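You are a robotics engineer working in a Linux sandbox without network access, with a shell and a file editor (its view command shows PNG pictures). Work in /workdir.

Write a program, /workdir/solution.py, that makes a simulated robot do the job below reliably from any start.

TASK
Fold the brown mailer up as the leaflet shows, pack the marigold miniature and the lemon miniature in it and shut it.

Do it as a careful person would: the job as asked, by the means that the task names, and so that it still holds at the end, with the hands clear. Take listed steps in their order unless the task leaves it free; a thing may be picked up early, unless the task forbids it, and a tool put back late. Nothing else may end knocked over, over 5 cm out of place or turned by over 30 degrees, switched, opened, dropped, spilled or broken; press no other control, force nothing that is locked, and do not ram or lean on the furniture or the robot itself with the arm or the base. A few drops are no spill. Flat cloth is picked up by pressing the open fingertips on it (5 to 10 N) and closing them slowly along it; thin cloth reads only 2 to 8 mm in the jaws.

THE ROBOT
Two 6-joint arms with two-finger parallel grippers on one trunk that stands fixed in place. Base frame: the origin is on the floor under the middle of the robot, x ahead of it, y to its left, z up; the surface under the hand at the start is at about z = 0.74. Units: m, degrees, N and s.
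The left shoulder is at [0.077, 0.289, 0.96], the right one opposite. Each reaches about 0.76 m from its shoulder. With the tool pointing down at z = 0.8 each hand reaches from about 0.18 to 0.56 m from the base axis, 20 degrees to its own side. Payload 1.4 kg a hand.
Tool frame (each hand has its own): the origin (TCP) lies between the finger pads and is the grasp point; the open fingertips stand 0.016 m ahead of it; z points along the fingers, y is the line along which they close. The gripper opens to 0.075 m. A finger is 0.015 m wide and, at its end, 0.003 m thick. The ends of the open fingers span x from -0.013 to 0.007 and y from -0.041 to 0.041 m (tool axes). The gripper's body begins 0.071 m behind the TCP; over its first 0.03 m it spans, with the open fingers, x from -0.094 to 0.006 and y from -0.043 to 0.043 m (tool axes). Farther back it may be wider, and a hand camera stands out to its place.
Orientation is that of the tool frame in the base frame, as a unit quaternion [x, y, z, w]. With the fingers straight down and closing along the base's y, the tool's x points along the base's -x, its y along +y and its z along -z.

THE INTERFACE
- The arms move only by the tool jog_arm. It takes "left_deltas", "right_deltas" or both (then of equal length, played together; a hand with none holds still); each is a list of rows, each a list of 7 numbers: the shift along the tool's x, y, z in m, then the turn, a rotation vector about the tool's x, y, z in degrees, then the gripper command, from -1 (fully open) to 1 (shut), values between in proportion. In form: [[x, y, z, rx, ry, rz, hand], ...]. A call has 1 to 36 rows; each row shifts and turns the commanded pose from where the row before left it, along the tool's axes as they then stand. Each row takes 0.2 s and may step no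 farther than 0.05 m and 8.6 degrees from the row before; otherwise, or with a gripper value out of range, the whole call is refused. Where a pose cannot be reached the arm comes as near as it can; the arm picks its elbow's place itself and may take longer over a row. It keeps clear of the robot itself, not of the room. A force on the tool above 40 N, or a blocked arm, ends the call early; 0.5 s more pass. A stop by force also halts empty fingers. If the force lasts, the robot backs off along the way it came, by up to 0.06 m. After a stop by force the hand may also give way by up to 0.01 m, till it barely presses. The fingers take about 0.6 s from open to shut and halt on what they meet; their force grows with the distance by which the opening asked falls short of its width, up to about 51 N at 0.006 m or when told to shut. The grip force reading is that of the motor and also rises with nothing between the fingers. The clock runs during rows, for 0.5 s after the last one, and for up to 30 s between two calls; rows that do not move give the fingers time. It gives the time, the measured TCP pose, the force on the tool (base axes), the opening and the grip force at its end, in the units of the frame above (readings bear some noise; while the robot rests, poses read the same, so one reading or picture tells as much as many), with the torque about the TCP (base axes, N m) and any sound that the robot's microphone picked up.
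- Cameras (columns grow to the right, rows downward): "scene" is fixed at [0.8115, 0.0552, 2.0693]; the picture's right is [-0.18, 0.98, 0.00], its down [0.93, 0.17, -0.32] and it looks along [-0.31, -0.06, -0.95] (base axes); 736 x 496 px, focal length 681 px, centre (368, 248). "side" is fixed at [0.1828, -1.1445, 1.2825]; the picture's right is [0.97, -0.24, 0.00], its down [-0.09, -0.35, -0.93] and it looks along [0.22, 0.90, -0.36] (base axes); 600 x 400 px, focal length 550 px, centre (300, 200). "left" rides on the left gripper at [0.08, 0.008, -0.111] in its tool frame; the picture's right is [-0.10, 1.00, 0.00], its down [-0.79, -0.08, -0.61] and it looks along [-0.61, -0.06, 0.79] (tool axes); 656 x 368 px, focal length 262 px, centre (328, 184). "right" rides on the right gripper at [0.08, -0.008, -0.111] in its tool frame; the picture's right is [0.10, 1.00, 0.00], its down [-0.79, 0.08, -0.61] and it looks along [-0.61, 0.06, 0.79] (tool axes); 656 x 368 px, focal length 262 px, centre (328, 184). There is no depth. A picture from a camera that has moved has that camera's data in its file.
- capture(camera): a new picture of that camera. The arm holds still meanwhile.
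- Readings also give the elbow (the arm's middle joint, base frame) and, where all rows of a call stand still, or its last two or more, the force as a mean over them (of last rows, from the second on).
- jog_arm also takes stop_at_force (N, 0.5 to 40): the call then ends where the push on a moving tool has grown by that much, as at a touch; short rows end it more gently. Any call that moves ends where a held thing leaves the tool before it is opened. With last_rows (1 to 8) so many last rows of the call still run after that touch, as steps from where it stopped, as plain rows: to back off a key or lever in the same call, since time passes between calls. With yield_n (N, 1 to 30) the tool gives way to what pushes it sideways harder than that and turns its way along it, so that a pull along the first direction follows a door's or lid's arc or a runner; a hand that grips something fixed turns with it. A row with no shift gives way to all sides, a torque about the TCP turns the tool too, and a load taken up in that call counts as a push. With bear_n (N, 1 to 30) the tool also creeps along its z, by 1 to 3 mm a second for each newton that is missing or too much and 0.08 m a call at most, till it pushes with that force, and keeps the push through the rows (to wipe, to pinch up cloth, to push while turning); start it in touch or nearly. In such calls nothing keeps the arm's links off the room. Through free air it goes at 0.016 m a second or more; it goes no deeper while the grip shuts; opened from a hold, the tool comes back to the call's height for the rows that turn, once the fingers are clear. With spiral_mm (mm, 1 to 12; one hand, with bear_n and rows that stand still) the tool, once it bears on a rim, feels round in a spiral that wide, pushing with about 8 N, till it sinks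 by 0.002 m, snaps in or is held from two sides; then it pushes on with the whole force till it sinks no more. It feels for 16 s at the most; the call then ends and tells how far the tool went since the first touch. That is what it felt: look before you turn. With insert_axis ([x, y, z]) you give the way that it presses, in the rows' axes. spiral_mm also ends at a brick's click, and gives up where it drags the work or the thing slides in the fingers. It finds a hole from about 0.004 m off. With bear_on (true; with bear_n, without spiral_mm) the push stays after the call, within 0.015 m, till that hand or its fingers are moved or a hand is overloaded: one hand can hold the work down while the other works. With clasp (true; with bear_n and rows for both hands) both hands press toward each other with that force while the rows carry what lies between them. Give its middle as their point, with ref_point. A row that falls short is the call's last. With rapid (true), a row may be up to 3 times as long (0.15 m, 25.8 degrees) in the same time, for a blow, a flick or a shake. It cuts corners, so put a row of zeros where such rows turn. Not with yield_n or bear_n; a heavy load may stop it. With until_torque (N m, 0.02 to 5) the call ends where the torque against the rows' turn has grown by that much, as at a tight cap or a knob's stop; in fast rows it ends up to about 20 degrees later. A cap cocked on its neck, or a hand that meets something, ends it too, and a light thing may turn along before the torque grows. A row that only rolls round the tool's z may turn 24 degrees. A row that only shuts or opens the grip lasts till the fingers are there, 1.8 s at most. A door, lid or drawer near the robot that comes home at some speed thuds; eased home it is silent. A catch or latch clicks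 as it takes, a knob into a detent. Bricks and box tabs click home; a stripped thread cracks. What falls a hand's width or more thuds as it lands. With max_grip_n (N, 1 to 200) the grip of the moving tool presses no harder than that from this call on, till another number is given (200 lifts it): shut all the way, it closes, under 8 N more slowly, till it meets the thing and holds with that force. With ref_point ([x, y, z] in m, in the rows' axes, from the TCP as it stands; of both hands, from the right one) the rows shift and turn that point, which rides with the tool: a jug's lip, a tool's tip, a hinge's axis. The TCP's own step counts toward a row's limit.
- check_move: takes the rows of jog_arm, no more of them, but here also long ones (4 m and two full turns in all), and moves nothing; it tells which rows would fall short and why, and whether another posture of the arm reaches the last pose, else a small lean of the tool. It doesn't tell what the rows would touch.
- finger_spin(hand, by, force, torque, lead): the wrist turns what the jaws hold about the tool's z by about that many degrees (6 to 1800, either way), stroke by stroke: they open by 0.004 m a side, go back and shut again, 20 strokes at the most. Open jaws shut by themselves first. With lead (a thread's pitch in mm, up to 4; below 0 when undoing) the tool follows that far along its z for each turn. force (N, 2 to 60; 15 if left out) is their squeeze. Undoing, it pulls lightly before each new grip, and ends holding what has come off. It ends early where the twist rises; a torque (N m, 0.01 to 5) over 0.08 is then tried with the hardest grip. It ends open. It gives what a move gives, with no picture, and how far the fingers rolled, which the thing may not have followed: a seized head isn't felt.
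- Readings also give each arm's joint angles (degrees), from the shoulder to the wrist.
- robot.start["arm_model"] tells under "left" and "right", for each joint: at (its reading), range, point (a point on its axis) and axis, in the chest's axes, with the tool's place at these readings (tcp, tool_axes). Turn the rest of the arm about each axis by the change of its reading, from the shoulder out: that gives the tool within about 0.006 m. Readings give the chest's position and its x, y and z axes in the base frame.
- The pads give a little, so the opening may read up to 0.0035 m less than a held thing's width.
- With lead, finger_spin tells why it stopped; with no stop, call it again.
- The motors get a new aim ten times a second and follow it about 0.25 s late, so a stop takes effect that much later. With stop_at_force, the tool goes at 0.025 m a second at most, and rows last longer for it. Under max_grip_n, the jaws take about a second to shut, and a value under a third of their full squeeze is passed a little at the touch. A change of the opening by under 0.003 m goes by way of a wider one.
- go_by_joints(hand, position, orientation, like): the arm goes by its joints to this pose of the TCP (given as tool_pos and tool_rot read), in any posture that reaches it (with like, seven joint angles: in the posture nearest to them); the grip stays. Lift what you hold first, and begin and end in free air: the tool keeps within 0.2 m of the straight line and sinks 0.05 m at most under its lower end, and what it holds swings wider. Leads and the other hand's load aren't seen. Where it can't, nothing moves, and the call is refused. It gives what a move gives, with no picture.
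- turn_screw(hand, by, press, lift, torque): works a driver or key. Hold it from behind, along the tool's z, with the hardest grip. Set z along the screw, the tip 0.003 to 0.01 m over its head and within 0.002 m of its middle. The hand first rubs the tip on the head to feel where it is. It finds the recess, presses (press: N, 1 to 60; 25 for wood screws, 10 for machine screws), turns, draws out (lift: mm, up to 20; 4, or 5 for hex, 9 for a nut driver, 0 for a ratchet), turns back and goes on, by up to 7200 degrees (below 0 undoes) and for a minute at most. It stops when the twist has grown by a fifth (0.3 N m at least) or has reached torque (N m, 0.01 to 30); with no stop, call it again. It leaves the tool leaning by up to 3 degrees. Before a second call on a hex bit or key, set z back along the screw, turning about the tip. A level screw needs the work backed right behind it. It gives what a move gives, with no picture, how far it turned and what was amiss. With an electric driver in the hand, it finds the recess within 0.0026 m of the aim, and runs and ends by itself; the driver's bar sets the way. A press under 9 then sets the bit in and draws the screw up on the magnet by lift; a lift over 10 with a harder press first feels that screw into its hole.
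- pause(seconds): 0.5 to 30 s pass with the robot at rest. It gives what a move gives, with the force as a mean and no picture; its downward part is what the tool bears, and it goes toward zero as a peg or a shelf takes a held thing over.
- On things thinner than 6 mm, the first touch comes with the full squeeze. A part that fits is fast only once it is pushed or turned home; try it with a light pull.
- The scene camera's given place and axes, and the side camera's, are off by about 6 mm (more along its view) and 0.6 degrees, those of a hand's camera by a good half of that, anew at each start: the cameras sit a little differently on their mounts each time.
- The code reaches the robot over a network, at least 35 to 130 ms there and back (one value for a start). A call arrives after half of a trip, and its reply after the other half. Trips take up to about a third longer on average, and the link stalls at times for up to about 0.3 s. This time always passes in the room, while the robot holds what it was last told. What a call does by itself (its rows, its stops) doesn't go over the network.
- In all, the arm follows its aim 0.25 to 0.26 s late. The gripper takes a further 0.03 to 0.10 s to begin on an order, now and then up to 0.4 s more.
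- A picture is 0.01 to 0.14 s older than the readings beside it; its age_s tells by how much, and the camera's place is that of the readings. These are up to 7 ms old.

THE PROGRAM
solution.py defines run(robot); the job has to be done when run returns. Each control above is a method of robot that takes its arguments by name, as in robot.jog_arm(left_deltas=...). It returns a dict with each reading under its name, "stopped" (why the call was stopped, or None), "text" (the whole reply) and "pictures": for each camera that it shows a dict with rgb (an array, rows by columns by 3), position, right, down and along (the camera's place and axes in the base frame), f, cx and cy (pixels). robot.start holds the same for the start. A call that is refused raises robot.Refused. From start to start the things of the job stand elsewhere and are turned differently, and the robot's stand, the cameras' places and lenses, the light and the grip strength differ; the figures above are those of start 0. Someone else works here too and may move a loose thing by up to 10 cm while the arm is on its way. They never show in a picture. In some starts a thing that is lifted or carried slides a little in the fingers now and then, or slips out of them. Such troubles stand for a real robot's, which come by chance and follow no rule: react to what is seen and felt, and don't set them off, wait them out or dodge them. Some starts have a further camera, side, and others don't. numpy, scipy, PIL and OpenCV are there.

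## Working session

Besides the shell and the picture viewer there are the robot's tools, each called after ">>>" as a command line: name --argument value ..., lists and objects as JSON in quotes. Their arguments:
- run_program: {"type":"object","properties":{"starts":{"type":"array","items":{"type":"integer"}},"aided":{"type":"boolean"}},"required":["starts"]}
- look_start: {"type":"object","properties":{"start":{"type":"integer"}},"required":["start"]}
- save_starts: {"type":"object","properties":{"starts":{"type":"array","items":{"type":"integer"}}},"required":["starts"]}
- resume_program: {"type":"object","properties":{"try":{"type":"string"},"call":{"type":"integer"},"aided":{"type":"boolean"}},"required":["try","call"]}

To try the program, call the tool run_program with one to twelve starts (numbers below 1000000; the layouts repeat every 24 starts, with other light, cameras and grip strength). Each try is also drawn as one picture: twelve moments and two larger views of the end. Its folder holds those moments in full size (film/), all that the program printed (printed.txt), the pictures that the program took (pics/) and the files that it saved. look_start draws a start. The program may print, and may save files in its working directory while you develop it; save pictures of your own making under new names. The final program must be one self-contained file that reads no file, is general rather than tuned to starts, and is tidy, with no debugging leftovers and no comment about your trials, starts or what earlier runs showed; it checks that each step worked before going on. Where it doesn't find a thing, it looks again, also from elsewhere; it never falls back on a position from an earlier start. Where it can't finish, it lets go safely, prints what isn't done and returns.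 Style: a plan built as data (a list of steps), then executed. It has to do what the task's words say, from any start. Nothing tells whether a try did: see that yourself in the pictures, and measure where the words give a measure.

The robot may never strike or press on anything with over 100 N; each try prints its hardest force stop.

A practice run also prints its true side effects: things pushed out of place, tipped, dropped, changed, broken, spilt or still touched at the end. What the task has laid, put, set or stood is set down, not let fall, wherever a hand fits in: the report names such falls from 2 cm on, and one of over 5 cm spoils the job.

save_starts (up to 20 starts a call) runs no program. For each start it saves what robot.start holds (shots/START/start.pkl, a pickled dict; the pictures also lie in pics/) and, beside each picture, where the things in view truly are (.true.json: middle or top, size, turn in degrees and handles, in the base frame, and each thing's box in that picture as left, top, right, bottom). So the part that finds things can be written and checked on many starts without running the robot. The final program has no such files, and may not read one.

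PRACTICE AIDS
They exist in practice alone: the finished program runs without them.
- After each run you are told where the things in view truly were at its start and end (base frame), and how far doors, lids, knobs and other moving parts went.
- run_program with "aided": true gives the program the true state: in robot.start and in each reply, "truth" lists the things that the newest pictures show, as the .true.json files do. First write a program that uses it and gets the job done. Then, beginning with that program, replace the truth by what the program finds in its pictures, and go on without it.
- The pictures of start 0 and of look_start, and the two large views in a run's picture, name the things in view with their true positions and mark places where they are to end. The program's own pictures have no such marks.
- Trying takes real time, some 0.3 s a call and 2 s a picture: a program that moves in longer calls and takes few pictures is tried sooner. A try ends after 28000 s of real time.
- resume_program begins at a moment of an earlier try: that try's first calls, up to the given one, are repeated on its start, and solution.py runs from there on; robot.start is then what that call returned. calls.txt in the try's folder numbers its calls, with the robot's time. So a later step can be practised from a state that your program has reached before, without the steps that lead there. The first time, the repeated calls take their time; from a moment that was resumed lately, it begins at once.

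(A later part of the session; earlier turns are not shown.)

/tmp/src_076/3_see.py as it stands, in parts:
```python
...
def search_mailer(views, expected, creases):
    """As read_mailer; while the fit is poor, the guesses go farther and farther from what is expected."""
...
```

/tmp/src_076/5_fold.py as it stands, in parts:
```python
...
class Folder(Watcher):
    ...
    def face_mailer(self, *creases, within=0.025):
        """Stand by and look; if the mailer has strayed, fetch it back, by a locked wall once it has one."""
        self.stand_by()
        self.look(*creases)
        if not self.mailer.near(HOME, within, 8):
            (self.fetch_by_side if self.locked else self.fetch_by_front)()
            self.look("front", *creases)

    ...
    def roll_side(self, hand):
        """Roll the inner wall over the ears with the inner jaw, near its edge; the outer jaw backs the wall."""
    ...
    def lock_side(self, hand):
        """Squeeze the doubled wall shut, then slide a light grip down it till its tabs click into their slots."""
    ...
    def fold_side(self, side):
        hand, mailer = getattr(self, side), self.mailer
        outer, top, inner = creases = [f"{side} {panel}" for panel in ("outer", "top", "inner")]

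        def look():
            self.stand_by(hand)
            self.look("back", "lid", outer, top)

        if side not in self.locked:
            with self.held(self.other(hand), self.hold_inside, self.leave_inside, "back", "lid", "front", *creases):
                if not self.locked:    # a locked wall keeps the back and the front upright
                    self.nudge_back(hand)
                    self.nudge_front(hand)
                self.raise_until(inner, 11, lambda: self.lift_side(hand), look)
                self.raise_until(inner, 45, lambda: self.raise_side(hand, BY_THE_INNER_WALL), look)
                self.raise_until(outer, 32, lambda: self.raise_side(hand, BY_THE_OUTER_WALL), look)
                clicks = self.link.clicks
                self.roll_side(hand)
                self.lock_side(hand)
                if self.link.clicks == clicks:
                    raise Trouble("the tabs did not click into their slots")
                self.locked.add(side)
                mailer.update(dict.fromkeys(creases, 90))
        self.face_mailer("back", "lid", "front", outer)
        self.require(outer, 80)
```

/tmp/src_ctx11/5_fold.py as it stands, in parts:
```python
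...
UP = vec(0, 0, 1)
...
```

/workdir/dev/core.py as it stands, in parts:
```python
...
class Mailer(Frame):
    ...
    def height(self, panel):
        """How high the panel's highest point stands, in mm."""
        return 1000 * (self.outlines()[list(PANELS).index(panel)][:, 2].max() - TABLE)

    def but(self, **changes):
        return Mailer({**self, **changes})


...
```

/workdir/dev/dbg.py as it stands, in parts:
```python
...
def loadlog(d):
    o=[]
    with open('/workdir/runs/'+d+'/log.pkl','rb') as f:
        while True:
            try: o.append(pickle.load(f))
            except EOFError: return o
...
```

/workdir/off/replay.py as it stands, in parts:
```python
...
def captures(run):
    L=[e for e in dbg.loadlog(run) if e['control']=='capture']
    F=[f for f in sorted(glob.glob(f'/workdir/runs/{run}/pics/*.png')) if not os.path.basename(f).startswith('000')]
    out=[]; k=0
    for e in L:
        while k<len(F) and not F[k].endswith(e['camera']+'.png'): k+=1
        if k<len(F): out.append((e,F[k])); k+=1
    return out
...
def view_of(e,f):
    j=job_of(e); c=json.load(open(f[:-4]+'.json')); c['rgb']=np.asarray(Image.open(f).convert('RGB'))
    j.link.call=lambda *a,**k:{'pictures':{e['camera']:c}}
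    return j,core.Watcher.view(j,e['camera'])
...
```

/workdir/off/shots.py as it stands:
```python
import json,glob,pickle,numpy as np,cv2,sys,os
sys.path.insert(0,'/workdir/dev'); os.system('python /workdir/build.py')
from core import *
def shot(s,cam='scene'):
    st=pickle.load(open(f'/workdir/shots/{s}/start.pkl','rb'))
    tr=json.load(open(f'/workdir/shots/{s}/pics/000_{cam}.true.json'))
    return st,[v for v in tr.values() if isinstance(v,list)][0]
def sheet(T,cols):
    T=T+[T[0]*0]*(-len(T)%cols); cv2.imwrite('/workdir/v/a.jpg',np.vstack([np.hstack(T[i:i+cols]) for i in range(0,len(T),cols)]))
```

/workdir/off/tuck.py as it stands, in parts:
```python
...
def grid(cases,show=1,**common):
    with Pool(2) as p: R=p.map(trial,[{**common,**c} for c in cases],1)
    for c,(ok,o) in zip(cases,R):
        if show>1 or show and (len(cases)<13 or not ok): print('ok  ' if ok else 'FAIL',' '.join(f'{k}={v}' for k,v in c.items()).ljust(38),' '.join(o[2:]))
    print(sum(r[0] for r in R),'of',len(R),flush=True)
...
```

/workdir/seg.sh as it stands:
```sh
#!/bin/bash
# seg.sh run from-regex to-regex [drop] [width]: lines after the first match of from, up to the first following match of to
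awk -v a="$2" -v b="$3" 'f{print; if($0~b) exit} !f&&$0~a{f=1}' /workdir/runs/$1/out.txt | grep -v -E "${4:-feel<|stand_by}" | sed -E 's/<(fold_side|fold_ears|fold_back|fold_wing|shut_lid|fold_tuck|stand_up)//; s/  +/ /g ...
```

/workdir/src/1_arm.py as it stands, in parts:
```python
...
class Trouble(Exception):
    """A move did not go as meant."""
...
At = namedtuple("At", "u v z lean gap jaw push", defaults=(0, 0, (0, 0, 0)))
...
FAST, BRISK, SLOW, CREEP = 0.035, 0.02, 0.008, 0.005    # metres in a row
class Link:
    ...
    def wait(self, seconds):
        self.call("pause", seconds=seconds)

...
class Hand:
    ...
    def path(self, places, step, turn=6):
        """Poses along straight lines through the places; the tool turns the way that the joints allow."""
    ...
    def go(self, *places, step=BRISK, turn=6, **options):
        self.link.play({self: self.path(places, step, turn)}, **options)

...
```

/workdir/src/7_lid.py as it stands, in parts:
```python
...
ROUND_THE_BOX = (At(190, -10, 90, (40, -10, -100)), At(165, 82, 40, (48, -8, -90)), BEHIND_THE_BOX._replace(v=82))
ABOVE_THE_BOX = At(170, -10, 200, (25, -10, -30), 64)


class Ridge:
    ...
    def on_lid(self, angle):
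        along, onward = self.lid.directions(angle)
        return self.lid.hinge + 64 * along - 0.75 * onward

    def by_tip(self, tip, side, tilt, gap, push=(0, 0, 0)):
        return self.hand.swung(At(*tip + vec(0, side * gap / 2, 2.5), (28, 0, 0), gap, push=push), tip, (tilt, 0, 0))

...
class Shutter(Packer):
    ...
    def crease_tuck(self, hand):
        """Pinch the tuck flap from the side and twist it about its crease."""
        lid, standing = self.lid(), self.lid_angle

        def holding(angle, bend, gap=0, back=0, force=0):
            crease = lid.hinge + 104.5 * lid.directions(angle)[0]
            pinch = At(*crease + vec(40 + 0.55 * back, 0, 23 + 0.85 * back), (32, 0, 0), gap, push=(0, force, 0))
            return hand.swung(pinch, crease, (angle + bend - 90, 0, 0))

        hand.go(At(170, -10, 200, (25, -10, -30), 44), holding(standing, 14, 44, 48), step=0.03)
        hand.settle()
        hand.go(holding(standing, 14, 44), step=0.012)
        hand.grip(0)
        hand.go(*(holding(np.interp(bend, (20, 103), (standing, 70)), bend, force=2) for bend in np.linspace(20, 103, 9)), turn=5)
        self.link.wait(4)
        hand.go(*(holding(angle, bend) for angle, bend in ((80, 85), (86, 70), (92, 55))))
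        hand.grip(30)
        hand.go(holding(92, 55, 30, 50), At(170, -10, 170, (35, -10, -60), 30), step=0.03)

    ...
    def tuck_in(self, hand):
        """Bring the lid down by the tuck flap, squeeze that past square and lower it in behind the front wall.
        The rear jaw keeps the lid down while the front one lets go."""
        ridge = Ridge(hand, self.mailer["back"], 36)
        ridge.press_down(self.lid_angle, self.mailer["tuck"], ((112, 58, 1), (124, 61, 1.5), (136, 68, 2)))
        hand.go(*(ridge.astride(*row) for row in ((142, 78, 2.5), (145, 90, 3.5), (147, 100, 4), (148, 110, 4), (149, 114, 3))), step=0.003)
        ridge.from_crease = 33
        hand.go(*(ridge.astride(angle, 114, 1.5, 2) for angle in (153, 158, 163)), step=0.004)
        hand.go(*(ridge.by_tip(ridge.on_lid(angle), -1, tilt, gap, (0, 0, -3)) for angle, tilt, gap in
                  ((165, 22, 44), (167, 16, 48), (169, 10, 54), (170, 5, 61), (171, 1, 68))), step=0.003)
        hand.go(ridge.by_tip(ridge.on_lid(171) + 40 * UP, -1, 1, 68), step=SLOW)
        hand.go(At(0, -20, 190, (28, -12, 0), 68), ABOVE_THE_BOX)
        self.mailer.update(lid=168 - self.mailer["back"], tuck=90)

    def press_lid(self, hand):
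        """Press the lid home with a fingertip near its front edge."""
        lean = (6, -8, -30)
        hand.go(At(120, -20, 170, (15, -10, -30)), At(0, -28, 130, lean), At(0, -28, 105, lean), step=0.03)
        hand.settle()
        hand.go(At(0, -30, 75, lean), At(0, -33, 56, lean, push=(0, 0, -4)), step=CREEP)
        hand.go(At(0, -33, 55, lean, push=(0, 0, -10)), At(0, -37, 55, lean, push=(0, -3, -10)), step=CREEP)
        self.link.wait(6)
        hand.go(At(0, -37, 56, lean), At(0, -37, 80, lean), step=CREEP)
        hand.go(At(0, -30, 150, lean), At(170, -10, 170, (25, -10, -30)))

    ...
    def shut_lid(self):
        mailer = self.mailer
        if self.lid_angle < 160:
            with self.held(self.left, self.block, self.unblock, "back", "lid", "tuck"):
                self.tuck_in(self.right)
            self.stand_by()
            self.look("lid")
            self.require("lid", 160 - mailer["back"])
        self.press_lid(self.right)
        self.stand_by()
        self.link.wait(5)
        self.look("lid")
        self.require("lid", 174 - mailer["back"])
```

```bash
cd /workdir; ls runs/077_start84 runs/077_start84/film; ls runs/077_start90/pics | tail -32 | tr '\n' ' '; grep -n -i -E "click|limit" runs/077_start84/calls.txt | head; sed -n 1,3p runs/077_start84/calls.txt | cut -c1-300; cat off/crop.py
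```

```text
runs/077_start84:
calls.txt
film
film.png
pics
printed.txt
solution.py

runs/077_start84/film:
00_0s.png
01_77s.png
02_101s.png
03_187s.png
04_257s.png
05_397s.png
06_463s.png
07_574s.png
08_669s.png
09_769s.png
10_838s.png
11_914s.png
780_right.json 780_right.png 788_scene.json 788_scene.png 789_side.json 789_side.png 790_left.json 790_left.png 791_right.json 791_right.png 801_scene.json 801_scene.png 802_side.json 802_side.png 803_right.json 803_right.png 815_scene.json 815_scene.png 816_side.json 816_side.png 817_left.json 817_left.png 818_right.json 818_right.png 827_scene.json 827_scene.png 828_side.json 828_side.png 829_left.json 829_left.png 830_right.json 830_right.png 1 2.4 s jog_arm
2 2.5 s capture
3 3.8 s jog_arm
"crop.py run cam first last [half mm] [cols]: pictures of a run, cut round the mailer"
import sys,glob,json,cv2,numpy as np
run,cam,a,b=sys.argv[1],sys.argv[2],int(sys.argv[3]),int(sys.argv[4]); half=float(sys.argv[5]) if len(sys.argv)>5 else 140; cols=int(sys.argv[6]) if len(sys.argv)>6 else 4; T=[]
for f in sorted(glob.glob(f'/workdir/runs/{run}/pics/*.png')):
    n=int(f.split('/')[-1].split('_')[0])
    if a<=n<=b and any(c in f.split('/')[-1] for c in cam.split(',')):
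        j=json.load(open(f[:-3]+'json')); j=j.get('camera',j) if isinstance(j.get('camera'),dict) else j
        R=np.array([j[k] for k in('right','down','along')]); l=R@(np.array([0.415,0,0.79])-j['position']); c=l[:2]/l[2]*j['f']+[j['cx'],j['cy']]; k=200/(half/1000/l[2]*j['f'])
        i=cv2.warpAffine(cv2.imread(f),np.array([[k,0,200-k*c[0]],[0,k,200-k*c[1]]]),(400,400),flags=cv2.INTER_CUBIC); i=(255*(i/255)**0.7).astype('u1'); cv2.putText(i,f.split('/')[-1][:-4],(3,12),0,0.45,(0,255,255)); T.append(i)
T=T[:16]; T+=[T[0]*0]*(-len(T)%cols); cv2.imwrite('/workdir/v/a.jpg',np.vstack([np.hstack(T[i:i+cols]) for i in range(0,len(T),cols)]))
```

View /workdir/runs/077_start90/film.png

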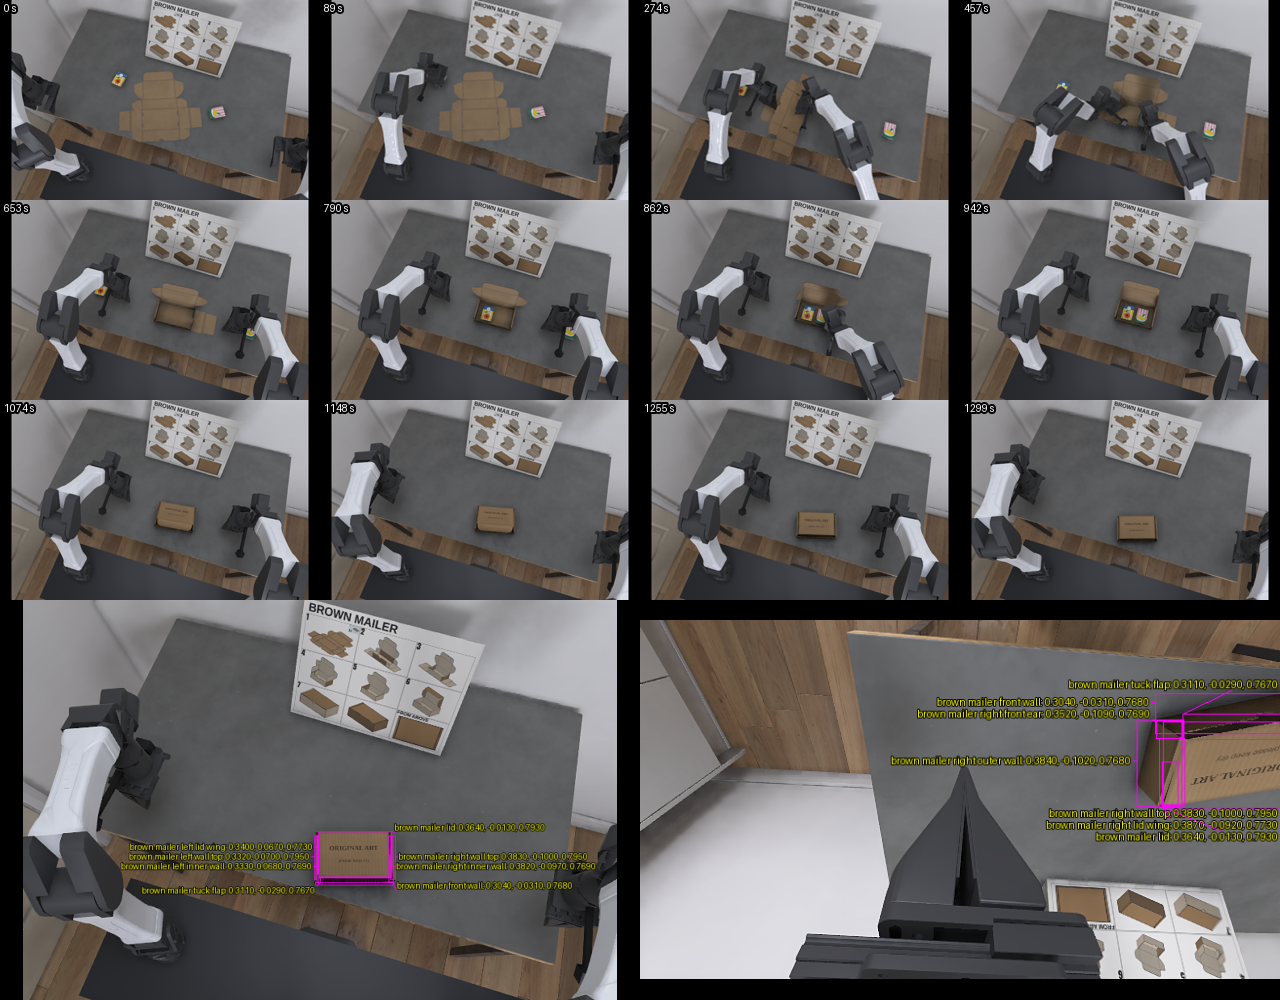

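```bash
cd /workdir; ls runs/077_start90/pics | grep side.png | tail -14 | tr '\n' ' '; python off/crop.py 077_start90 side 650 830 110 4; for s in 81 90 91; do ls runs/077_start$s/pics | grep -c side; done; ./seg.sh 076_start56 "^== .*fold_lid" "^== " "feel<|stand_by|block|withdraw" 150| head -34; sed -n 395,470p runs/077_start84/calls.txt | tr '\n' ';' | sed 's/ s jog_arm/j/g; s/ s capture/c/g; s/ s pause/p/g'
```

```text
659_side.png 671_side.png 685_side.png 699_side.png 710_side.png 725_side.png 739_side.png 750_side.png 764_side.png 778_side.png 789_side.png 802_side.png 816_side.png 828_side.png 98
108
92
 look 0.89 err -0.3 0.9 0.2 lfe=89-5 lbe=89-4 lt=87+3 li=93-3 rfe=89-4 rt=86+4
[652 1023s] press_down<tuck_in: ro=86 rt=82 r(-15 3 190.9) F(5 -7 -2) o64.4
[653 1024s] press_down<tuck_in: r(-15 9 151.4) F(-1 -0 2) o64.4
[654 1026s] press_down<tuck_in: L=50 T=77 ro=89 rt=86 box(-0 2 0 t0) r(-13 -3 116.0) F(0 -1 4) o64.4
[655 1028s] tuck_in: L=60 T=92 box(-0 2 0 t0) r(-12 -10 96.2) F(-3 5 1) o54.7
[656 1030s] tuck_in: T=117 box(-1 2 -1 t0) r(-14 -8 89.8) F(2 -2 -3) o42.7
[657 1033s] tuck_in: L=78 T=110 box(-0 2 -1 t0) r(-13 -21 65.2) F(-2 1 2) o42.7
[658 1035s] tuck_in: T=90 box(2 -3 1 t0) r(-15 -28 68.7) F(4 -6 3) o67.9
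[659 1037s] tuck_in: L=72 box(4 -10 3 t0) r(-15 -34 106.2) F(-0 0 -3) o67.7
[660 1040s] tuck_in: ro=86 rt=83 box(4 -10 3 t0) r(171 -9 201.4) F(0 -2 -3) o63.7
 look 0.93 err -0.3 1.0 0.5 lfe=89-5 lbe=89-4 lt=86+4 rfe=89-4 rt=86+4
Trouble in trying to shut the lid: the lid crease stands at 72 degrees
[674 1061s] rest<let_go: l(404 -86 219.4) F(1 5 2) r(394 -134 216.4) F(2 5 2)
 look 0.92 err -0.3 0.9 0.6 L=69+3 lfe=89-5 lbe=89-4 lt=86+4 rfe=89-4 rt=86+4
 look 0.90 err -0.7 1.1 0.3 lfe=89-5 lbe=89-4 lt=86+4 rfe=89-4 rt=86+4
[692 1081s] press_down<tuck_in: r(-15 -20 112.2) F(5 -6 -0) o63.5
[693 1083s] press_down<tuck_in: r(-15 -16 74.6) F(-0 -1 3) o63.5
[694 1084s] press_down<tuck_in: L=75 box(-1 2 0 t0) r(-15 -16 71.4) F(-4 6 0) o63.5
[695 1087s] tuck_in: L=58 T=93 box(-2 3 0 t0) r(-14 -7 99.8) F(-3 5 0) o53.8
[696 1088s] tuck_in: L=64 T=117 box(-2 3 0 t1) r(-13 -8 89.6) F(-3 5 1) o42.5
[697 1091s] tuck_in: L=83 T=98 box(-1 3 0 t0) r(-12 -25 61.7) F(-2 1 0) o42.3
[698 1093s] tuck_in: T=89 box(-1 -1 2 t0) r(-16 -28 67.9) F(3 -4 2) o67.7
[699 1095s] tuck_in: box(1 -5 3 t0) r(-16 -35 107.1) F(-0 -0 -3) o67.7
[700 1098s] tuck_in: box(1 -5 3 t0) r(170 -6 202.5) F(-0 -5 -2) o63.5
 look 0.90 err -0.0 1.4 0.6 lfe=89-5 lbe=89-4 lt=86+4 rfe=89-4 rt=86+4
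[708 1112s] press_lid: r(2 -28 106.6) F(1 -1 2)
[709 1115s] press_lid: L=96 T=82 r(-3 -31 53.7) F(1 1 4)
[710 1116s] press_lid: box(4 -18 1 t0) r(1 -51 49.4) F(2 -2 2)
[711 1123s] press_lid wait: box(4 -19 -0 t0)
[712 1126s] press_lid: box(4 -19 -0 t0) r(-3 -34 79.0) F(-1 0 -4)
[713 1129s] press_lid: box(4 -19 -0 t0) r(168 -5 168.3) F(-1 7 1)
[715 1137s] shut_lid<attempt wait: box(4 -19 -0 t0)
 look 0.86 err -0.5 1.3 -0.1 T=80+10 lfe=89-5 lbe=89-4 lt=86+4 rfe=89-4 rt=86+4
== [719] 16 shut_lid (0.381 -0.005 -84) F=84 B=84 L=98 T=80 lfe=89 lbe=89 lw=89 lo=89 lt=86 li=93 rfe=89 rbe=89 rw=89 ro=89 rt=86 ri=93 m(-39 2 10 y17
395 669.5c;396 669.6c;397 669.7c;398 675.6j;399 675.6c;400 675.7c;401 675.7c;402 675.8c;403 683.0j;404 683.8j;405 685.2j;406 685.9j;407 688.7j;408 688.8c;409 688.8c;410 688.9c;411 692.3j;412 693.7j;413 696.7j;414 698.5j;415 699.9j;416 702.1j;417 703.4j;418 705.2j;419 706.4j;420 708.0j;421 710.6j;422 711.8j;423 713.3j;424 714.1j;425 715.6j;426 718.8j;427 720.2j;428 721.9j;429 722.7j;430 724.2j;431 726.4j;432 727.6j;433 729.1j;434 730.5j;435 732.9j;436 734.2j;437 736.8j;438 738.2j;439 740.6j;440 743.3j;441 744.7j;442 747.1j;443 748.8j;444 750.2j;445 751.0j;446 751.7j;447 753.3j;448 753.3c;449 753.4c;450 753.5c;451 753.5c;452 757.5j;453 757.6c;454 757.6c;455 757.7c;456 757.8c;457 762.8j;458 763.6j;459 764.9j;460 765.7j;461 766.5j;462 769.0j;463 769.1c;464 769.2c;465 769.2c;466 772.9j;467 774.2j;468 777.4j;469 779.2j;470 780.5j;
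```

View /workdir/v/a.jpg

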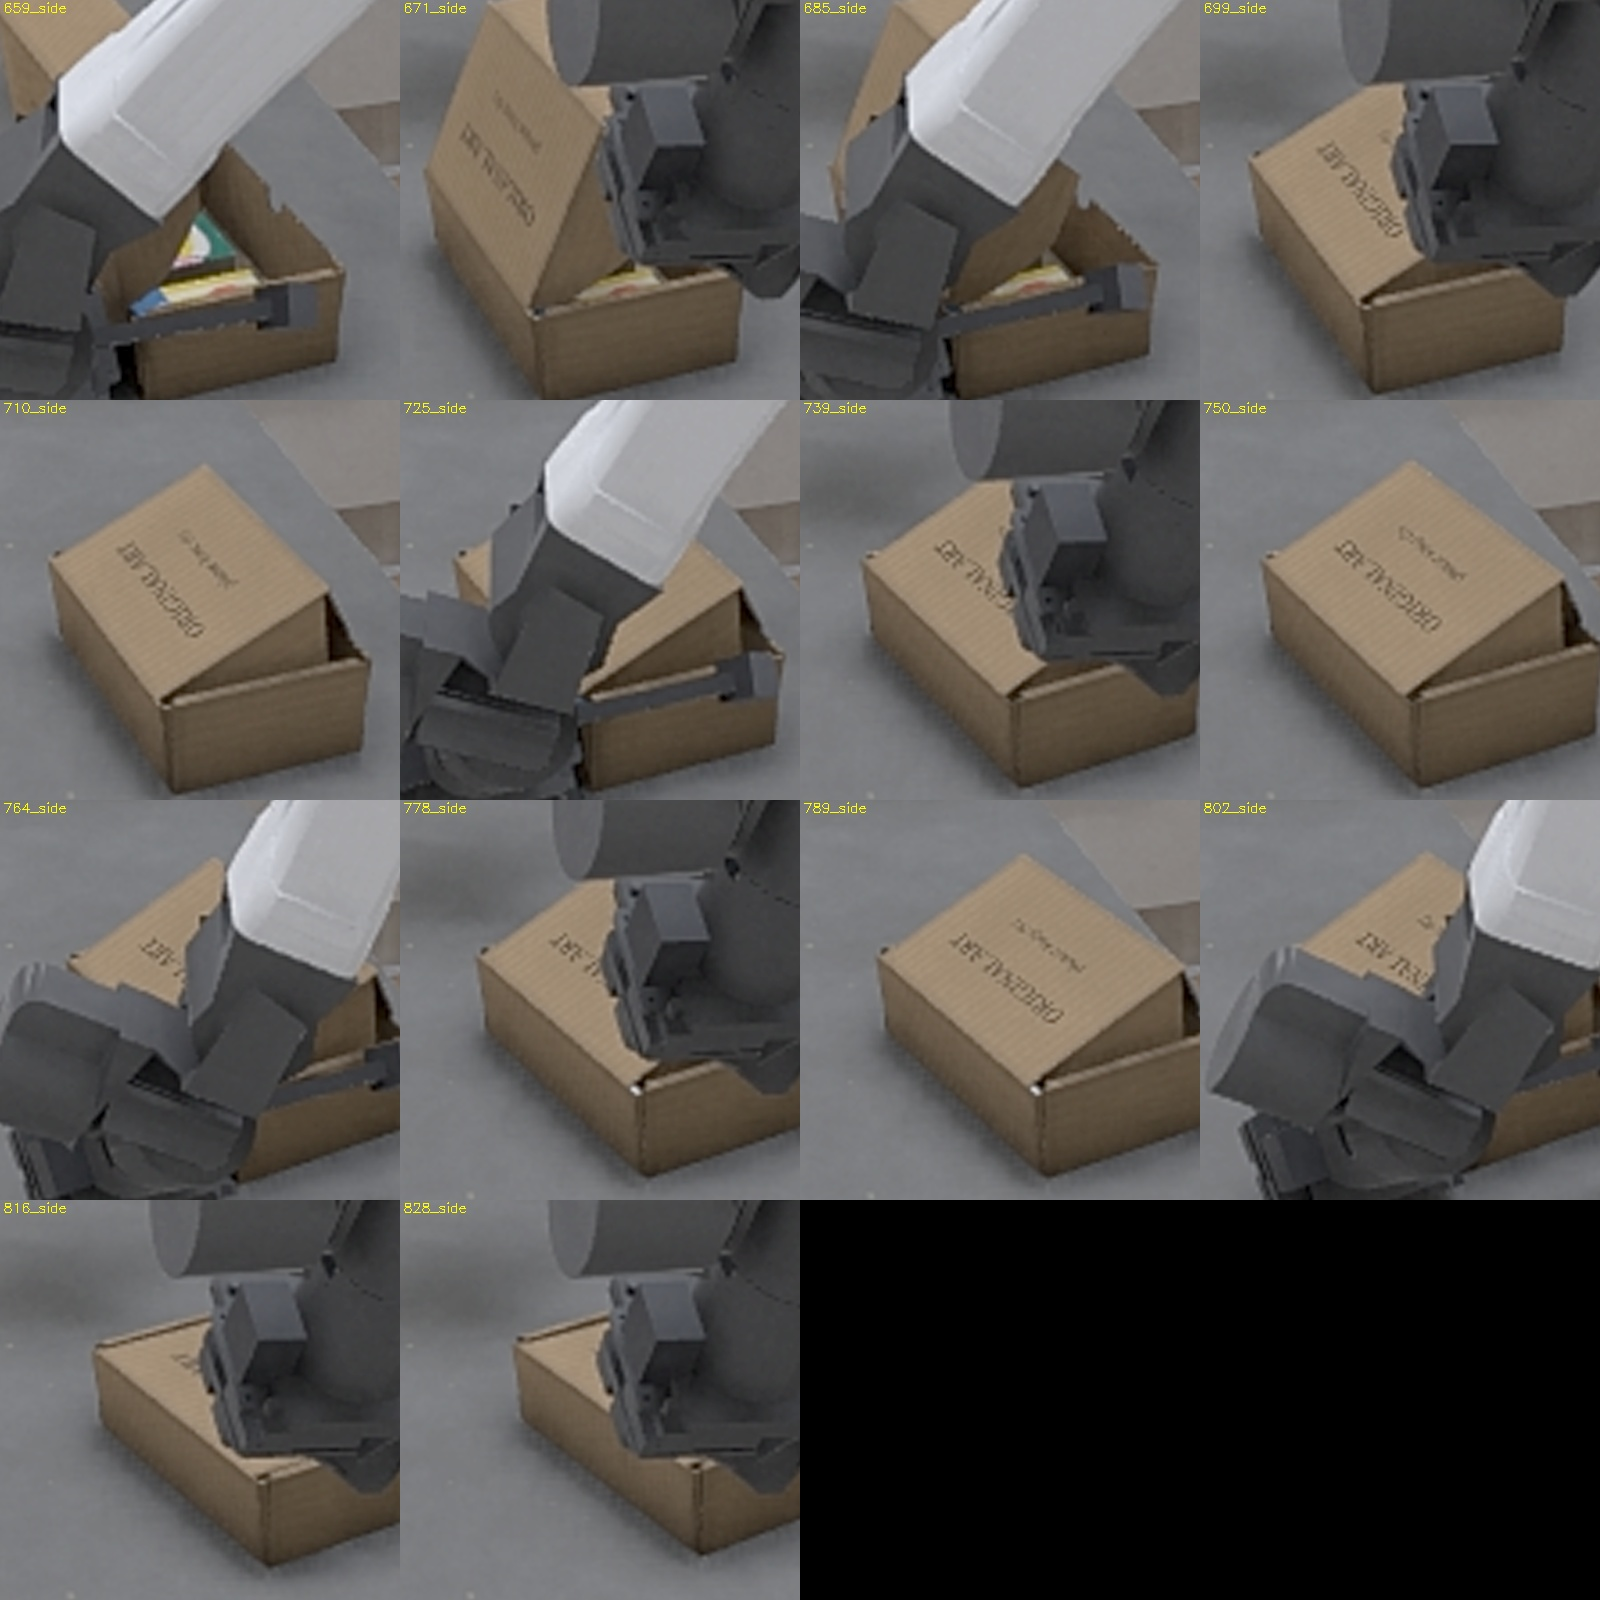

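View /workdir/runs/077_start84/film.png

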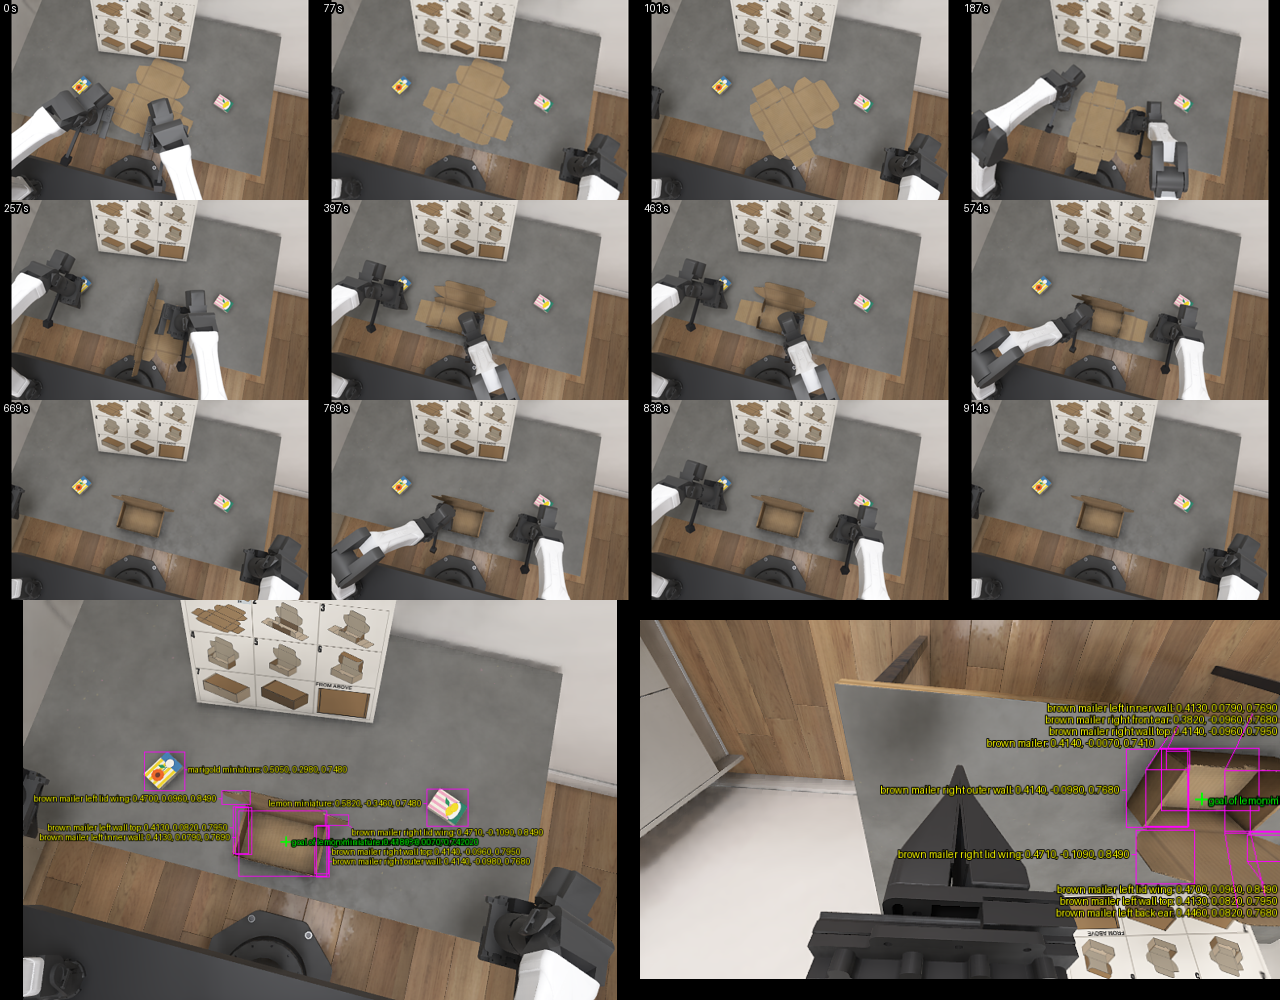

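```bash
cd /workdir; sed -n 345,395p runs/077_start84/calls.txt | tr '\n' ';' | sed 's/ s jog_arm/j/g; s/ s capture/c/g; s/ s pause/p/g'; echo; ./seg.sh 076_start50 "^== .*fold_side left" "^== " "stand_by" 130 | tail -32; cat off/replay.py | head -40; grep -h "STOP" runs/07[4-6]_start*/out.txt | sed 's/row [0-9]*/row N/' | sort | uniq -c
```

```text
345 588.9j;346 593.1j;347 596.6p;348 599.4j;349 600.6j;350 600.6c;351 600.7c;352 600.8c;353 603.7j;354 605.1j;355 606.0j;356 606.8j;357 607.5j;358 608.3j;359 609.1j;360 611.0j;361 614.1j;362 618.7p;363 620.4j;364 621.9j;365 621.9c;366 622.0c;367 622.1c;368 625.2j;369 626.6j;370 629.6j;371 631.3j;372 632.7j;373 634.9j;374 636.8j;375 638.1j;376 639.1j;377 640.4j;378 642.0j;379 644.5j;380 645.7j;381 646.5j;382 648.1j;383 650.6j;384 653.6j;385 654.8j;386 657.5j;387 658.9j;388 661.3j;389 663.0j;390 664.5j;391 667.1j;392 667.8j;393 669.4j;394 669.5c;395 669.5c;
[332 586s] feel<raise_side: r(218 -7 8.1) F(-1 -5 3)
[333 587s] feel<raise_side: r(218 -6 4.4) F(0 -1 2)
[334 588s] feel<raise_side: r(218 -6 2.5) F(-0 -1 4)
[335 588s] feel<raise_side: r(218 -6 0.1) F(-1 -5 4)
[336 589s] feel<raise_side: r(217 -7 -0.8) F(1 -3 6)
[337 591s] raise_side<<lambda>: rt=12 r(186 -10 19.6) F(2 5 -4)
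[338 594s] raise_side<<lambda>: rfe=88 ro=81 rt=18 ri=6 r(95 -12 80.9) F(0 6 -1)
[339 599s] raise_side<<lambda> wait: 
[340 600s] raise_side<<lambda>: rfe=85 ro=43 rt=11 ri=1 r(174 -8 40.3) F(-2 -5 2)
 look 0.90 err 0.1 -0.5 -0.1 lfe=89-4 rt=11+8
[345 605s] roll_side: r(200 -6 32.6) F(-1 -5 2) o60.1
[346 606s] grip<roll_side: r(198 -5 33.2) F(-2 -5 3) o60.1
[347 609s] roll_side: rfe=89 ro=87 rt=15 r(106 -9 82.1) F(0 6 -2) o60.1
[348 611s] roll_side: ro=90 rt=39 ri=13 r(80 -11 71.9) F(3 -4 -1) o60.1
[349 612s] roll_side: rt=75 r(73 -11 53.4) F(4 -3 2) o56.1
[350 615s] roll_side: rt=97 ri=32 r(73 -11 32.7) F(3 -4 3) o36.3
[351 616s] roll_side: ri=65 r(84 -10 20.2) F(-1 -0 4) o20.1
 STOP: stopped in row 3 (right hand): the held thing left the tool; the commanded pose is now the measured one
[352 618s] roll_side: rt=75 ri=99 r(87 -10 19.2) F(0 -1 1) o12.5
[353 619s] roll_side: l(45 -12 0.0) F(-1 1 16) r(86 -10 18.8) F(-0 -1 4) o9.6
[354 620s] lock_side: r(86 -8 19.8) F(0 -0 -0) o11.6
[355 622s] grip<lock_side: ri=108 r(87 -9 19.8) F(3 -4 0) o5.9
 >> ['heard: click, click']
[356 625s] lock_side: rt=88 ri=92 r(88 -9 10.2) F(-0 0 14) o6.6
[357 626s] lock_side: r(88 -8 11.1) F(2 -4 1) o6.3
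[358 627s] grip<lock_side: r(87 -6 11.6) F(1 -1 0) o11.2
[359 629s] grip<lock_side: r(87 -6 11.9) F(2 -3 -0) o24.4
[360 631s] lock_side: r(170 -39 110.2) F(-0 6 -2) o24.4
[361 634s] ease_off<leave_inside: l(43 -7 11.5) F(1 0 -4)
[362 637s] leave_inside<held: l(171 -31 98.6) F(-2 4 -2)
 look 0.91 err 0.3 -0.7 -0.2 lfe=89-4 rfe=89-4
== [367] 9 fold_side right (0.429 -0.002 -92) F=85 B=85 lfe=89 lbe=89 lo=89 lt=87 li=92 rfe=89 rbe=89 ro=90 rt=88 ri=92 m(-393 82 
"rebuild the views of a logged run"
import sys,os,glob,json; sys.path.insert(0,'/workdir/off')
from shots import *
import dbg,core
from PIL import Image
np.set_printoptions(precision=3,suppress=True,linewidth=200)
def captures(run):
    L=[e for e in dbg.loadlog(run) if e['control']=='capture']
    F=[f for f in sorted(glob.glob(f'/workdir/runs/{run}/pics/*.png')) if not os.path.basename(f).startswith('000')]
    out=[]; k=0
    for e in L:
        while k<len(F) and not F[k].endswith(e['camera']+'.png'): k+=1
        if k<len(F): out.append((e,F[k])); k+=1
    return out
def job_of(e):
    j=dbg.JOB[0](type('R',(),dict(start={'pictures':{},**e['readings']})))
    j.mailer.update(e['mailer']); vars(j).update(e['job'])
    for h in j.hands: vars(h).update(e['hands'][h.name])
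    return j
def view_of(e,f):
    j=job_of(e); c=json.load(open(f[:-4]+'.json')); c['rgb']=np.asarray(Image.open(f).convert('RGB'))
    j.link.call=lambda *a,**k:{'pictures':{e['camera']:c}}
    return j,core.Watcher.view(j,e['camera'])
def overlay(v,m,col=(0,255,0),im=None,k=1):
    im=cv2.resize(v.rgb[...,::-1],None,fx=k,fy=k,interpolation=cv2.INTER_CUBIC) if im is None else im; ol=Mailer(m).outlines()
    for o in ol: cv2.polylines(im,[np.round(((v.pixels(o)+0.5)*k-0.5)*8).astype('i4')],True,col,1,cv2.LINE_AA,3)
    return im
      1    STOP: stopped in row N (left hand): the force on the tool passed its limit at 42 N (the readings are from after the stop); the commanded pose is n
      2    STOP: stopped in row N (left hand): the force on the tool passed its limit at 48 N (the readings are from after the stop); the commanded pose is n
     28    STOP: stopped in row N (left hand): the held thing left the tool; the commanded pose is now the measured one
      3    STOP: stopped in row N (right hand): the force on the tool passed its limit at 42 N (the readings are from after the stop); the commanded pose is 
      1    STOP: stopped in row N (right hand): the force on the tool passed its limit at 43 N (the readings are from after the stop); the commanded pose is 
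     28    STOP: stopped in row N (right hand): the held thing left the tool; the commanded pose is now the measured one
```

```bash
cd /workdir; sed -n '/^def read_mailer/,$p' src/3_see.py | head -70; grep -B3 -A6 "did not click" runs/07[3-6]_start*/out.txt | grep -E "click|look|^.*==" | cut -c1-170 | head -30
```

```text
def read_mailer(views, guess, creases):
    """From a guess, fit the mailer's place and the named creases to the views. Gives the share of its outline
    that fits, and the mailer."""
    mailer, place = guess.but(), dict(x=0.02, y=0.02, yaw=6)
    for view in views:
        view.correct(np.zeros(6))
    fit_mailer(views, mailer, place, (14, 9, 6))
    for crease in creases:
        sweep_crease(views, mailer, crease)
    return fit_mailer(views, mailer, {**place, **dict.fromkeys(creases, 5)}, (6, 4, 3, 3))[0], mailer


def search_mailer(views, expected, creases):
    """As read_mailer; while the fit is poor, the guesses go farther and farther from what is expected."""
    best = read_mailer(views, expected, creases)
    for enough, turn, shape in ((0.75, 30, expected), (0.6, 180, expected), (0.6, 180, expected.but(lying=1 - expected["lying"]))):
        if best[0] < enough:
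            best = max(best, read_mailer(views, find_shape(views[0], shape, turn), creases), key=lambda fit: fit[0])
    return best


def camera_of(hand, joints, mounted, offsets, shift, mount):
    """Where a hand's camera truly is, given its nominal place and axes in the tool's frame."""
    arm = forward(hand.sign, joints + offsets)
    return arm.position + shift + arm.axes @ (mounted[0] + mount[:3]), arm.axes @ turn_by(mount[3:]) @ mounted[1]


def calibrate(hand, sightings):
    """Fit the arm's joint offsets, its shift and its camera's mount to where the camera was seen to be."""
    spreads = vec(1.5, 0.3, 0.3, 3.5, 2.5, 3, 0.02, 0.015, 0.005, 0.005, 0.003, 0.005, 0.35, 0.35, 0.35)

    def misses(values):
        result = [values]
        for joints, mounted, position, axes, weight in sightings:
            p, r = camera_of(hand, joints, mounted, *np.split(values * spreads, [6, 9]))
            result.append(weight @ np.concatenate([turn_of(axes.T @ r), p - position]))
        return np.concatenate(result)

    start = np.concatenate([hand.offsets, hand.shift, hand.mount]) / spreads
    fit = least_squares(misses, start, loss="soft_l1", f_scale=2, max_nfev=12)
    hand.offsets, hand.shift, hand.mount = np.split(fit.x * spreads, [6, 9])

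runs/075_start26/out.txt:Trouble in trying to roll and lock the left wall: the tabs did not click into their slots
```

```bash
cd /workdir; grep -n -B22 -A12 "did not click" runs/075_start26/out.txt | grep -v -E "feel<|withdraw" | cut -c1-170 | tail -28; grep -A25 "^def sweep_crease" src/3_see.py | head -24; cat > off/wall.py <<'E'
import sys; sys.path.insert(0,'/workdir/off')
from replay import *
for run in ('076_start50','076_start52','076_start55','076_start62','076_start63'):
    C=captures(run); L=[e for e in dbg.loadlog(run) if e['control']=='look' and 'right outer' in e['creases'] and e['true']['right inner']>80]
    n=L[0]['n']; V=[view_of(e,f) for e,f in C if n-4<e['n']<=n]; j=V[0][0]; m=j.mailer.but(); m.update({'right outer':43,'right top':19,'right inner':1})
    for views in ([v for _,v in V],[v for (_,v),(e,f) in zip(V,[c for c in C if n-4<c[0]['n']<=n]) if e['camera'] in('scene','right')]):
        s,f=search_mailer(views,m,("back","lid","front","right outer","right top","right inner")); print(run,len(views),round(s,2),[round(f[k]) for k in("right outer","right top","right inner")],round(f.height('right inner')),round(f.height('right outer')))
E
timeout 120 python off/wall.py
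```

```text
296-[363 639s] lock_side<fold_side:  l(66 5 21.3) F(-10 4 -2) o14.4
297-[364 641s] grip<lock_side: B=86 lt=28 li=132 l(74 1 19.5) F(-5 4 -1)
298-[365 644s] lock_side<fold_side: li=128 l(70 -4 8.4) F(-6 -2 12)
299-[366 645s] lock_side<fold_side:  l(68 -3 8.7) F(-10 4 -3)
300-[367 647s] grip<lock_side: li=131 box(-3 -0 -1 t0) l(65 -1 11.2) F(-7 -1 -0) o10.2
301-[368 648s] lock_side<fold_side: lt=22 li=137 box(-4 -1 -1 t0) l(70 -1 19.4) F(-6 1 -4) o10.6
302-[369 649s] grip<lock_side:  box(-4 -1 -1 t0) l(78 -2 19.7) F(-6 4 -4)
303-[370 652s] lock_side<fold_side: lt=30 li=127 box(-4 -1 -1 t0) l(75 -9 5.5) F(-7 2 15)
304-[371 654s] lock_side<fold_side: lt=25 li=133 box(-5 -1 -1 t0) l(73 -5 9.0) F(-9 2 -1)
305-[372 656s] grip<lock_side:  box(-7 -0 -2 t0) l(70 -2 11.4) F(-8 2 2) o10.2
306-[373 656s] lock_side<fold_side: li=137 box(-7 -0 -2 t0) l(73 -1 18.4) F(-6 1 -4) o10.6
307-[374 658s] grip<lock_side:  box(-7 -0 -2 t0) l(81 -2 18.6) F(-6 5 -3)
308-[375 660s] lock_side<fold_side: li=132 box(-7 -0 -2 t0) l(77 -5 8.0) F(-3 -1 10)
309-[376 661s] lock_side<fold_side:  box(-7 -0 -2 t0) l(76 -5 8.5) F(-2 -2 -2)
310-[377 663s] grip<lock_side:  box(-8 -0 -3 t0) l(72 -3 10.3) F(-3 -4 1) o10.6
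311-[378 664s] grip<lock_side:  box(-9 1 -3 t0) l(68 -1 11.9) F(-5 -5 3) o23.0
312-[379 667s] lock_side<fold_side: B=83 lo=70 lt=5 li=82 box(-9 -0 -3 t0) l(171 -35 109.6) F(-1 5 -1) o23.7
316-[383 675s] ease_off<leave_inside:  box(-9 1 -3 t0) r(38 -5 14.0) F(-1 1 -4)
317-[384 678s] leave_inside<held:  box(-9 1 -3 t0) r(166 -27 100.4) F(-2 6 -2)
318:Trouble in trying to roll and lock the left wall: the tabs did not click into their slots
325-[391 688s] rest<let_go:  box(-9 1 -3 t0) l(401 -119 215.9) F(2 5 3) r(398 -121 216.2) F(0 1 -3)
326-   look 0.91 err 1.3 -0.2 0.3 lt=5+43 li=82-82
327-[396 692s] stand_by<face_mailer:  l(203 -38 111.2) F(-1 -5 -1) r(224 -13 114.5) F(-0 -5 0)
328-   look 0.88 err 1.0 -0.1 0.3 lt=5+43 li=82-82
329-[401 698s] hold_inside<held:  r(49 -18 18.4) F(2 -3 2)
def sweep_crease(views, mailer, crease):
    """Try a crease at every angle that it can take, and keep the one that the views bear out best."""
    def merit(angle):
        placings = mailer.but(**{crease: angle}).placings()
        return sum(view.agreement(placings) for view in views) - 0.05 * abs(angle - mailer[crease])

    step = 2.5 if crease in ("back", "lid") or "outer" in crease else 6
    mailer[crease] = max((mailer[crease], *np.arange(0, 112, step)), key=merit)


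def read_mailer(views, guess, creases):
    """From a guess, fit the mailer's place and the named creases to the views. Gives the share of its outline
    that fits, and the mailer."""
    mailer, place = guess.but(), dict(x=0.02, y=0.02, yaw=6)
    for view in views:
        view.correct(np.zeros(6))
    fit_mailer(views, mailer, place, (14, 9, 6))
    for crease in creases:
        sweep_crease(views, mailer, crease)
    return fit_mailer(views, mailer, {**place, **dict.fromkeys(creases, 5)}, (6, 4, 3, 3))[0], mailer


def search_mailer(views, expected, creases):
    """As read_mailer; while the fit is poor, the guesses go farther and farther from what is expected."""
076_start50 4 0.9 [90, 108, 6] 53 55
076_start50 2 0.89 [81, 3, -2] 112 54
076_start52 4 0.89 [89, 101, 13] 54 55
076_start52 2 0.88 [87, 110, 66] 53 55
076_start55 4 0.87 [93, 50, 13] 80 55
076_start55 2 0.91 [89, 114, 69] 53 55
076_start62 4 0.89 [90, 93, 86] 55 55
076_start62 2 0.87 [88, 112, 68] 53 55
076_start63 4 0.89 [89, 77, 43] 56 55
076_start63 2 0.87 [87, 109, 66] 54 55
```

```bash
cd /workdir; grep -h "heard" runs/07[4-6]_start*/out.txt | sort | uniq -c | sort -rn | head -6; rm -rf /tmp/src_077; cp -r src /tmp/src_077; python - <<'E'
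def edit(p,*pairs):
    s=open(p).read()
    for a,b in pairs:
        assert s.count(a)==1,a; s=s.replace(a,b)
    open(p,'w').write(s)
edit('src/7_lid.py',
("ABOVE_THE_BOX = At(170, -10, 200, (25, -10, -30), 64)\n","ABOVE_THE_BOX = At(170, -10, 200, (25, -10, -30), 64)\nTUCKED, SHUT = 151, 174    # degrees from lying open; with its flap outside the box the lid springs back farther\n"),
("(standing, 70)","(standing, 68)"),
("""(170, 5, 61), (171, 1, 68))), step=0.003)
        hand.go(ridge.by_tip(ridge.on_lid(171) + 40 * UP, -1, 1, 68), step=SLOW)
""","""(170, 5, 61), (171, 1, 68), (177, 0, 68))), step=0.003)
        self.link.wait(3)
        hand.go(ridge.by_tip(ridge.on_lid(171), -1, 1, 68), ridge.by_tip(ridge.on_lid(171) + 40 * UP, -1, 1, 68), step=SLOW)
"""),
("""        hand.go(At(0, -33, 55, lean, push=(0, 0, -10)), At(0, -37, 55, lean, push=(0, -3, -10)), step=CREEP)
        self.link.wait(6)
        hand.go(At(0, -37, 56, lean), At(0, -37, 80, lean), step=CREEP)
""","""        hand.go(At(0, -34, 54, lean, push=(0, 0, -10)), step=CREEP)
        self.link.wait(6)
        hand.go(At(0, -34, 56, lean), At(0, -34, 80, lean), step=CREEP)
"""),
("if self.lid_angle < 160:","if self.lid_angle < TUCKED:"),
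('160 - mailer["back"]','TUCKED - mailer["back"]'),
('174 - mailer["back"]','SHUT - mailer["back"]'))
edit('src/5_fold.py',
("""                clicks = self.link.clicks
                self.roll_side(hand)
                self.lock_side(hand)
                if self.link.clicks == clicks:
                    raise Trouble("the tabs did not click into their slots")
                self.locked.add(side)
                mailer.update(dict.fromkeys(creases, 90))
        self.face_mailer("back", "lid", "front", outer)
""","""                clicks, standing = self.link.clicks, mailer[outer] > 80    # only a locked wall stands by itself
                try:
                    self.roll_side(hand)
                    self.lock_side(hand)
                finally:
                    if standing or self.link.clicks > clicks:
                        self.locked.add(side)
                        mailer.update(dict.fromkeys(creases, 90))
                if side not in self.locked:
                    raise Trouble("the tabs did not click into their slots")
        self.face_mailer("back", "lid", "front", outer)
        if mailer[outer] < 80:
            self.locked.discard(side)
"""))
E
python build.py; cd off; cat > tk6.py <<'E'
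from tuck import *
if __name__=='__main__':
    grid([dict(mu=1.0,L=26,T=58,steps=('tuck_in','press_lid')),dict(mu=0.6,L=26,T=60,dz=-3,steps=('tuck_in','press_lid')),dict(mu=1.0,L=26,T=58,dv=6,dz=3,steps=('tuck_in','press_lid')),dict(mu=1.0,L=26,T=58,dv=-6,dz=-3,steps=('tuck_in','press_lid'))])
E
timeout 100 python tk6.py; cd ..; python off/crop.py 077_start91 scene,side 590 640 160 4; ls runs/077_start91/pics | grep png | awk -F_ '$1>560&&$1<650' | tr '\n' ' '
```

```text
     67    >> ['heard: click, click']
ok   mu=1.0 L=26 T=58 steps=('tuck_in', 'press_lid') 108/ 60 +0 135/ 71 +0 149/110 -0 163/109 -0 167/ 87 -0 168/ 87 -0 168/ 87 -1 | 167/ 87 +0 179/ 81 +0 183/ 80 +0 182/ 80 +0
ok   mu=0.6 L=26 T=60 dz=-3 steps=('tuck_in', 'press_lid') 110/ 61 +0 139/ 69 +0 156/105 -0 169/102 -0 171/ 87 -0 171/ 87 -1 | 171/ 87 -0 181/ 82 -0 183/ 81 -0 182/ 81 -0
ok   mu=1.0 L=26 T=58 dv=6 dz=3 steps=('tuck_in', 'press_lid') 134/ 71 +0 149/115 +0 164/109 +0 167/ 87 +0 167/ 87 -0 167/ 87 -1 | 167/ 87 +0 178/ 82 +0 181/ 81 +0 182/ 81 +0
ok   mu=1.0 L=26 T=58 dv=-6 dz=-3 steps=('tuck_in', 'press_lid') 107/ 68 -1 133/ 75 -2 151/105 -0 166/103 -0 170/ 88 -0 172/ 87 -0 172/ 87 -1 171/ 87 -1 | 171/ 87 +0 181/ 82 +0 183/ 81 +0 182/ 81 +0
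4 of 4
561_scene.png 562_side.png 563_right.png 583_scene.png 584_side.png 585_left.png 586_right.png 588_scene.png 589_side.png 590_left.png 591_right.png 596_scene.png 597_side.png 598_right.png 611_scene.png 612_side.png 613_left.png 614_right.png 626_scene.png 627_side.png 628_right.png 638_scene.png 639_side.png 640_left.png 641_right.png 
```

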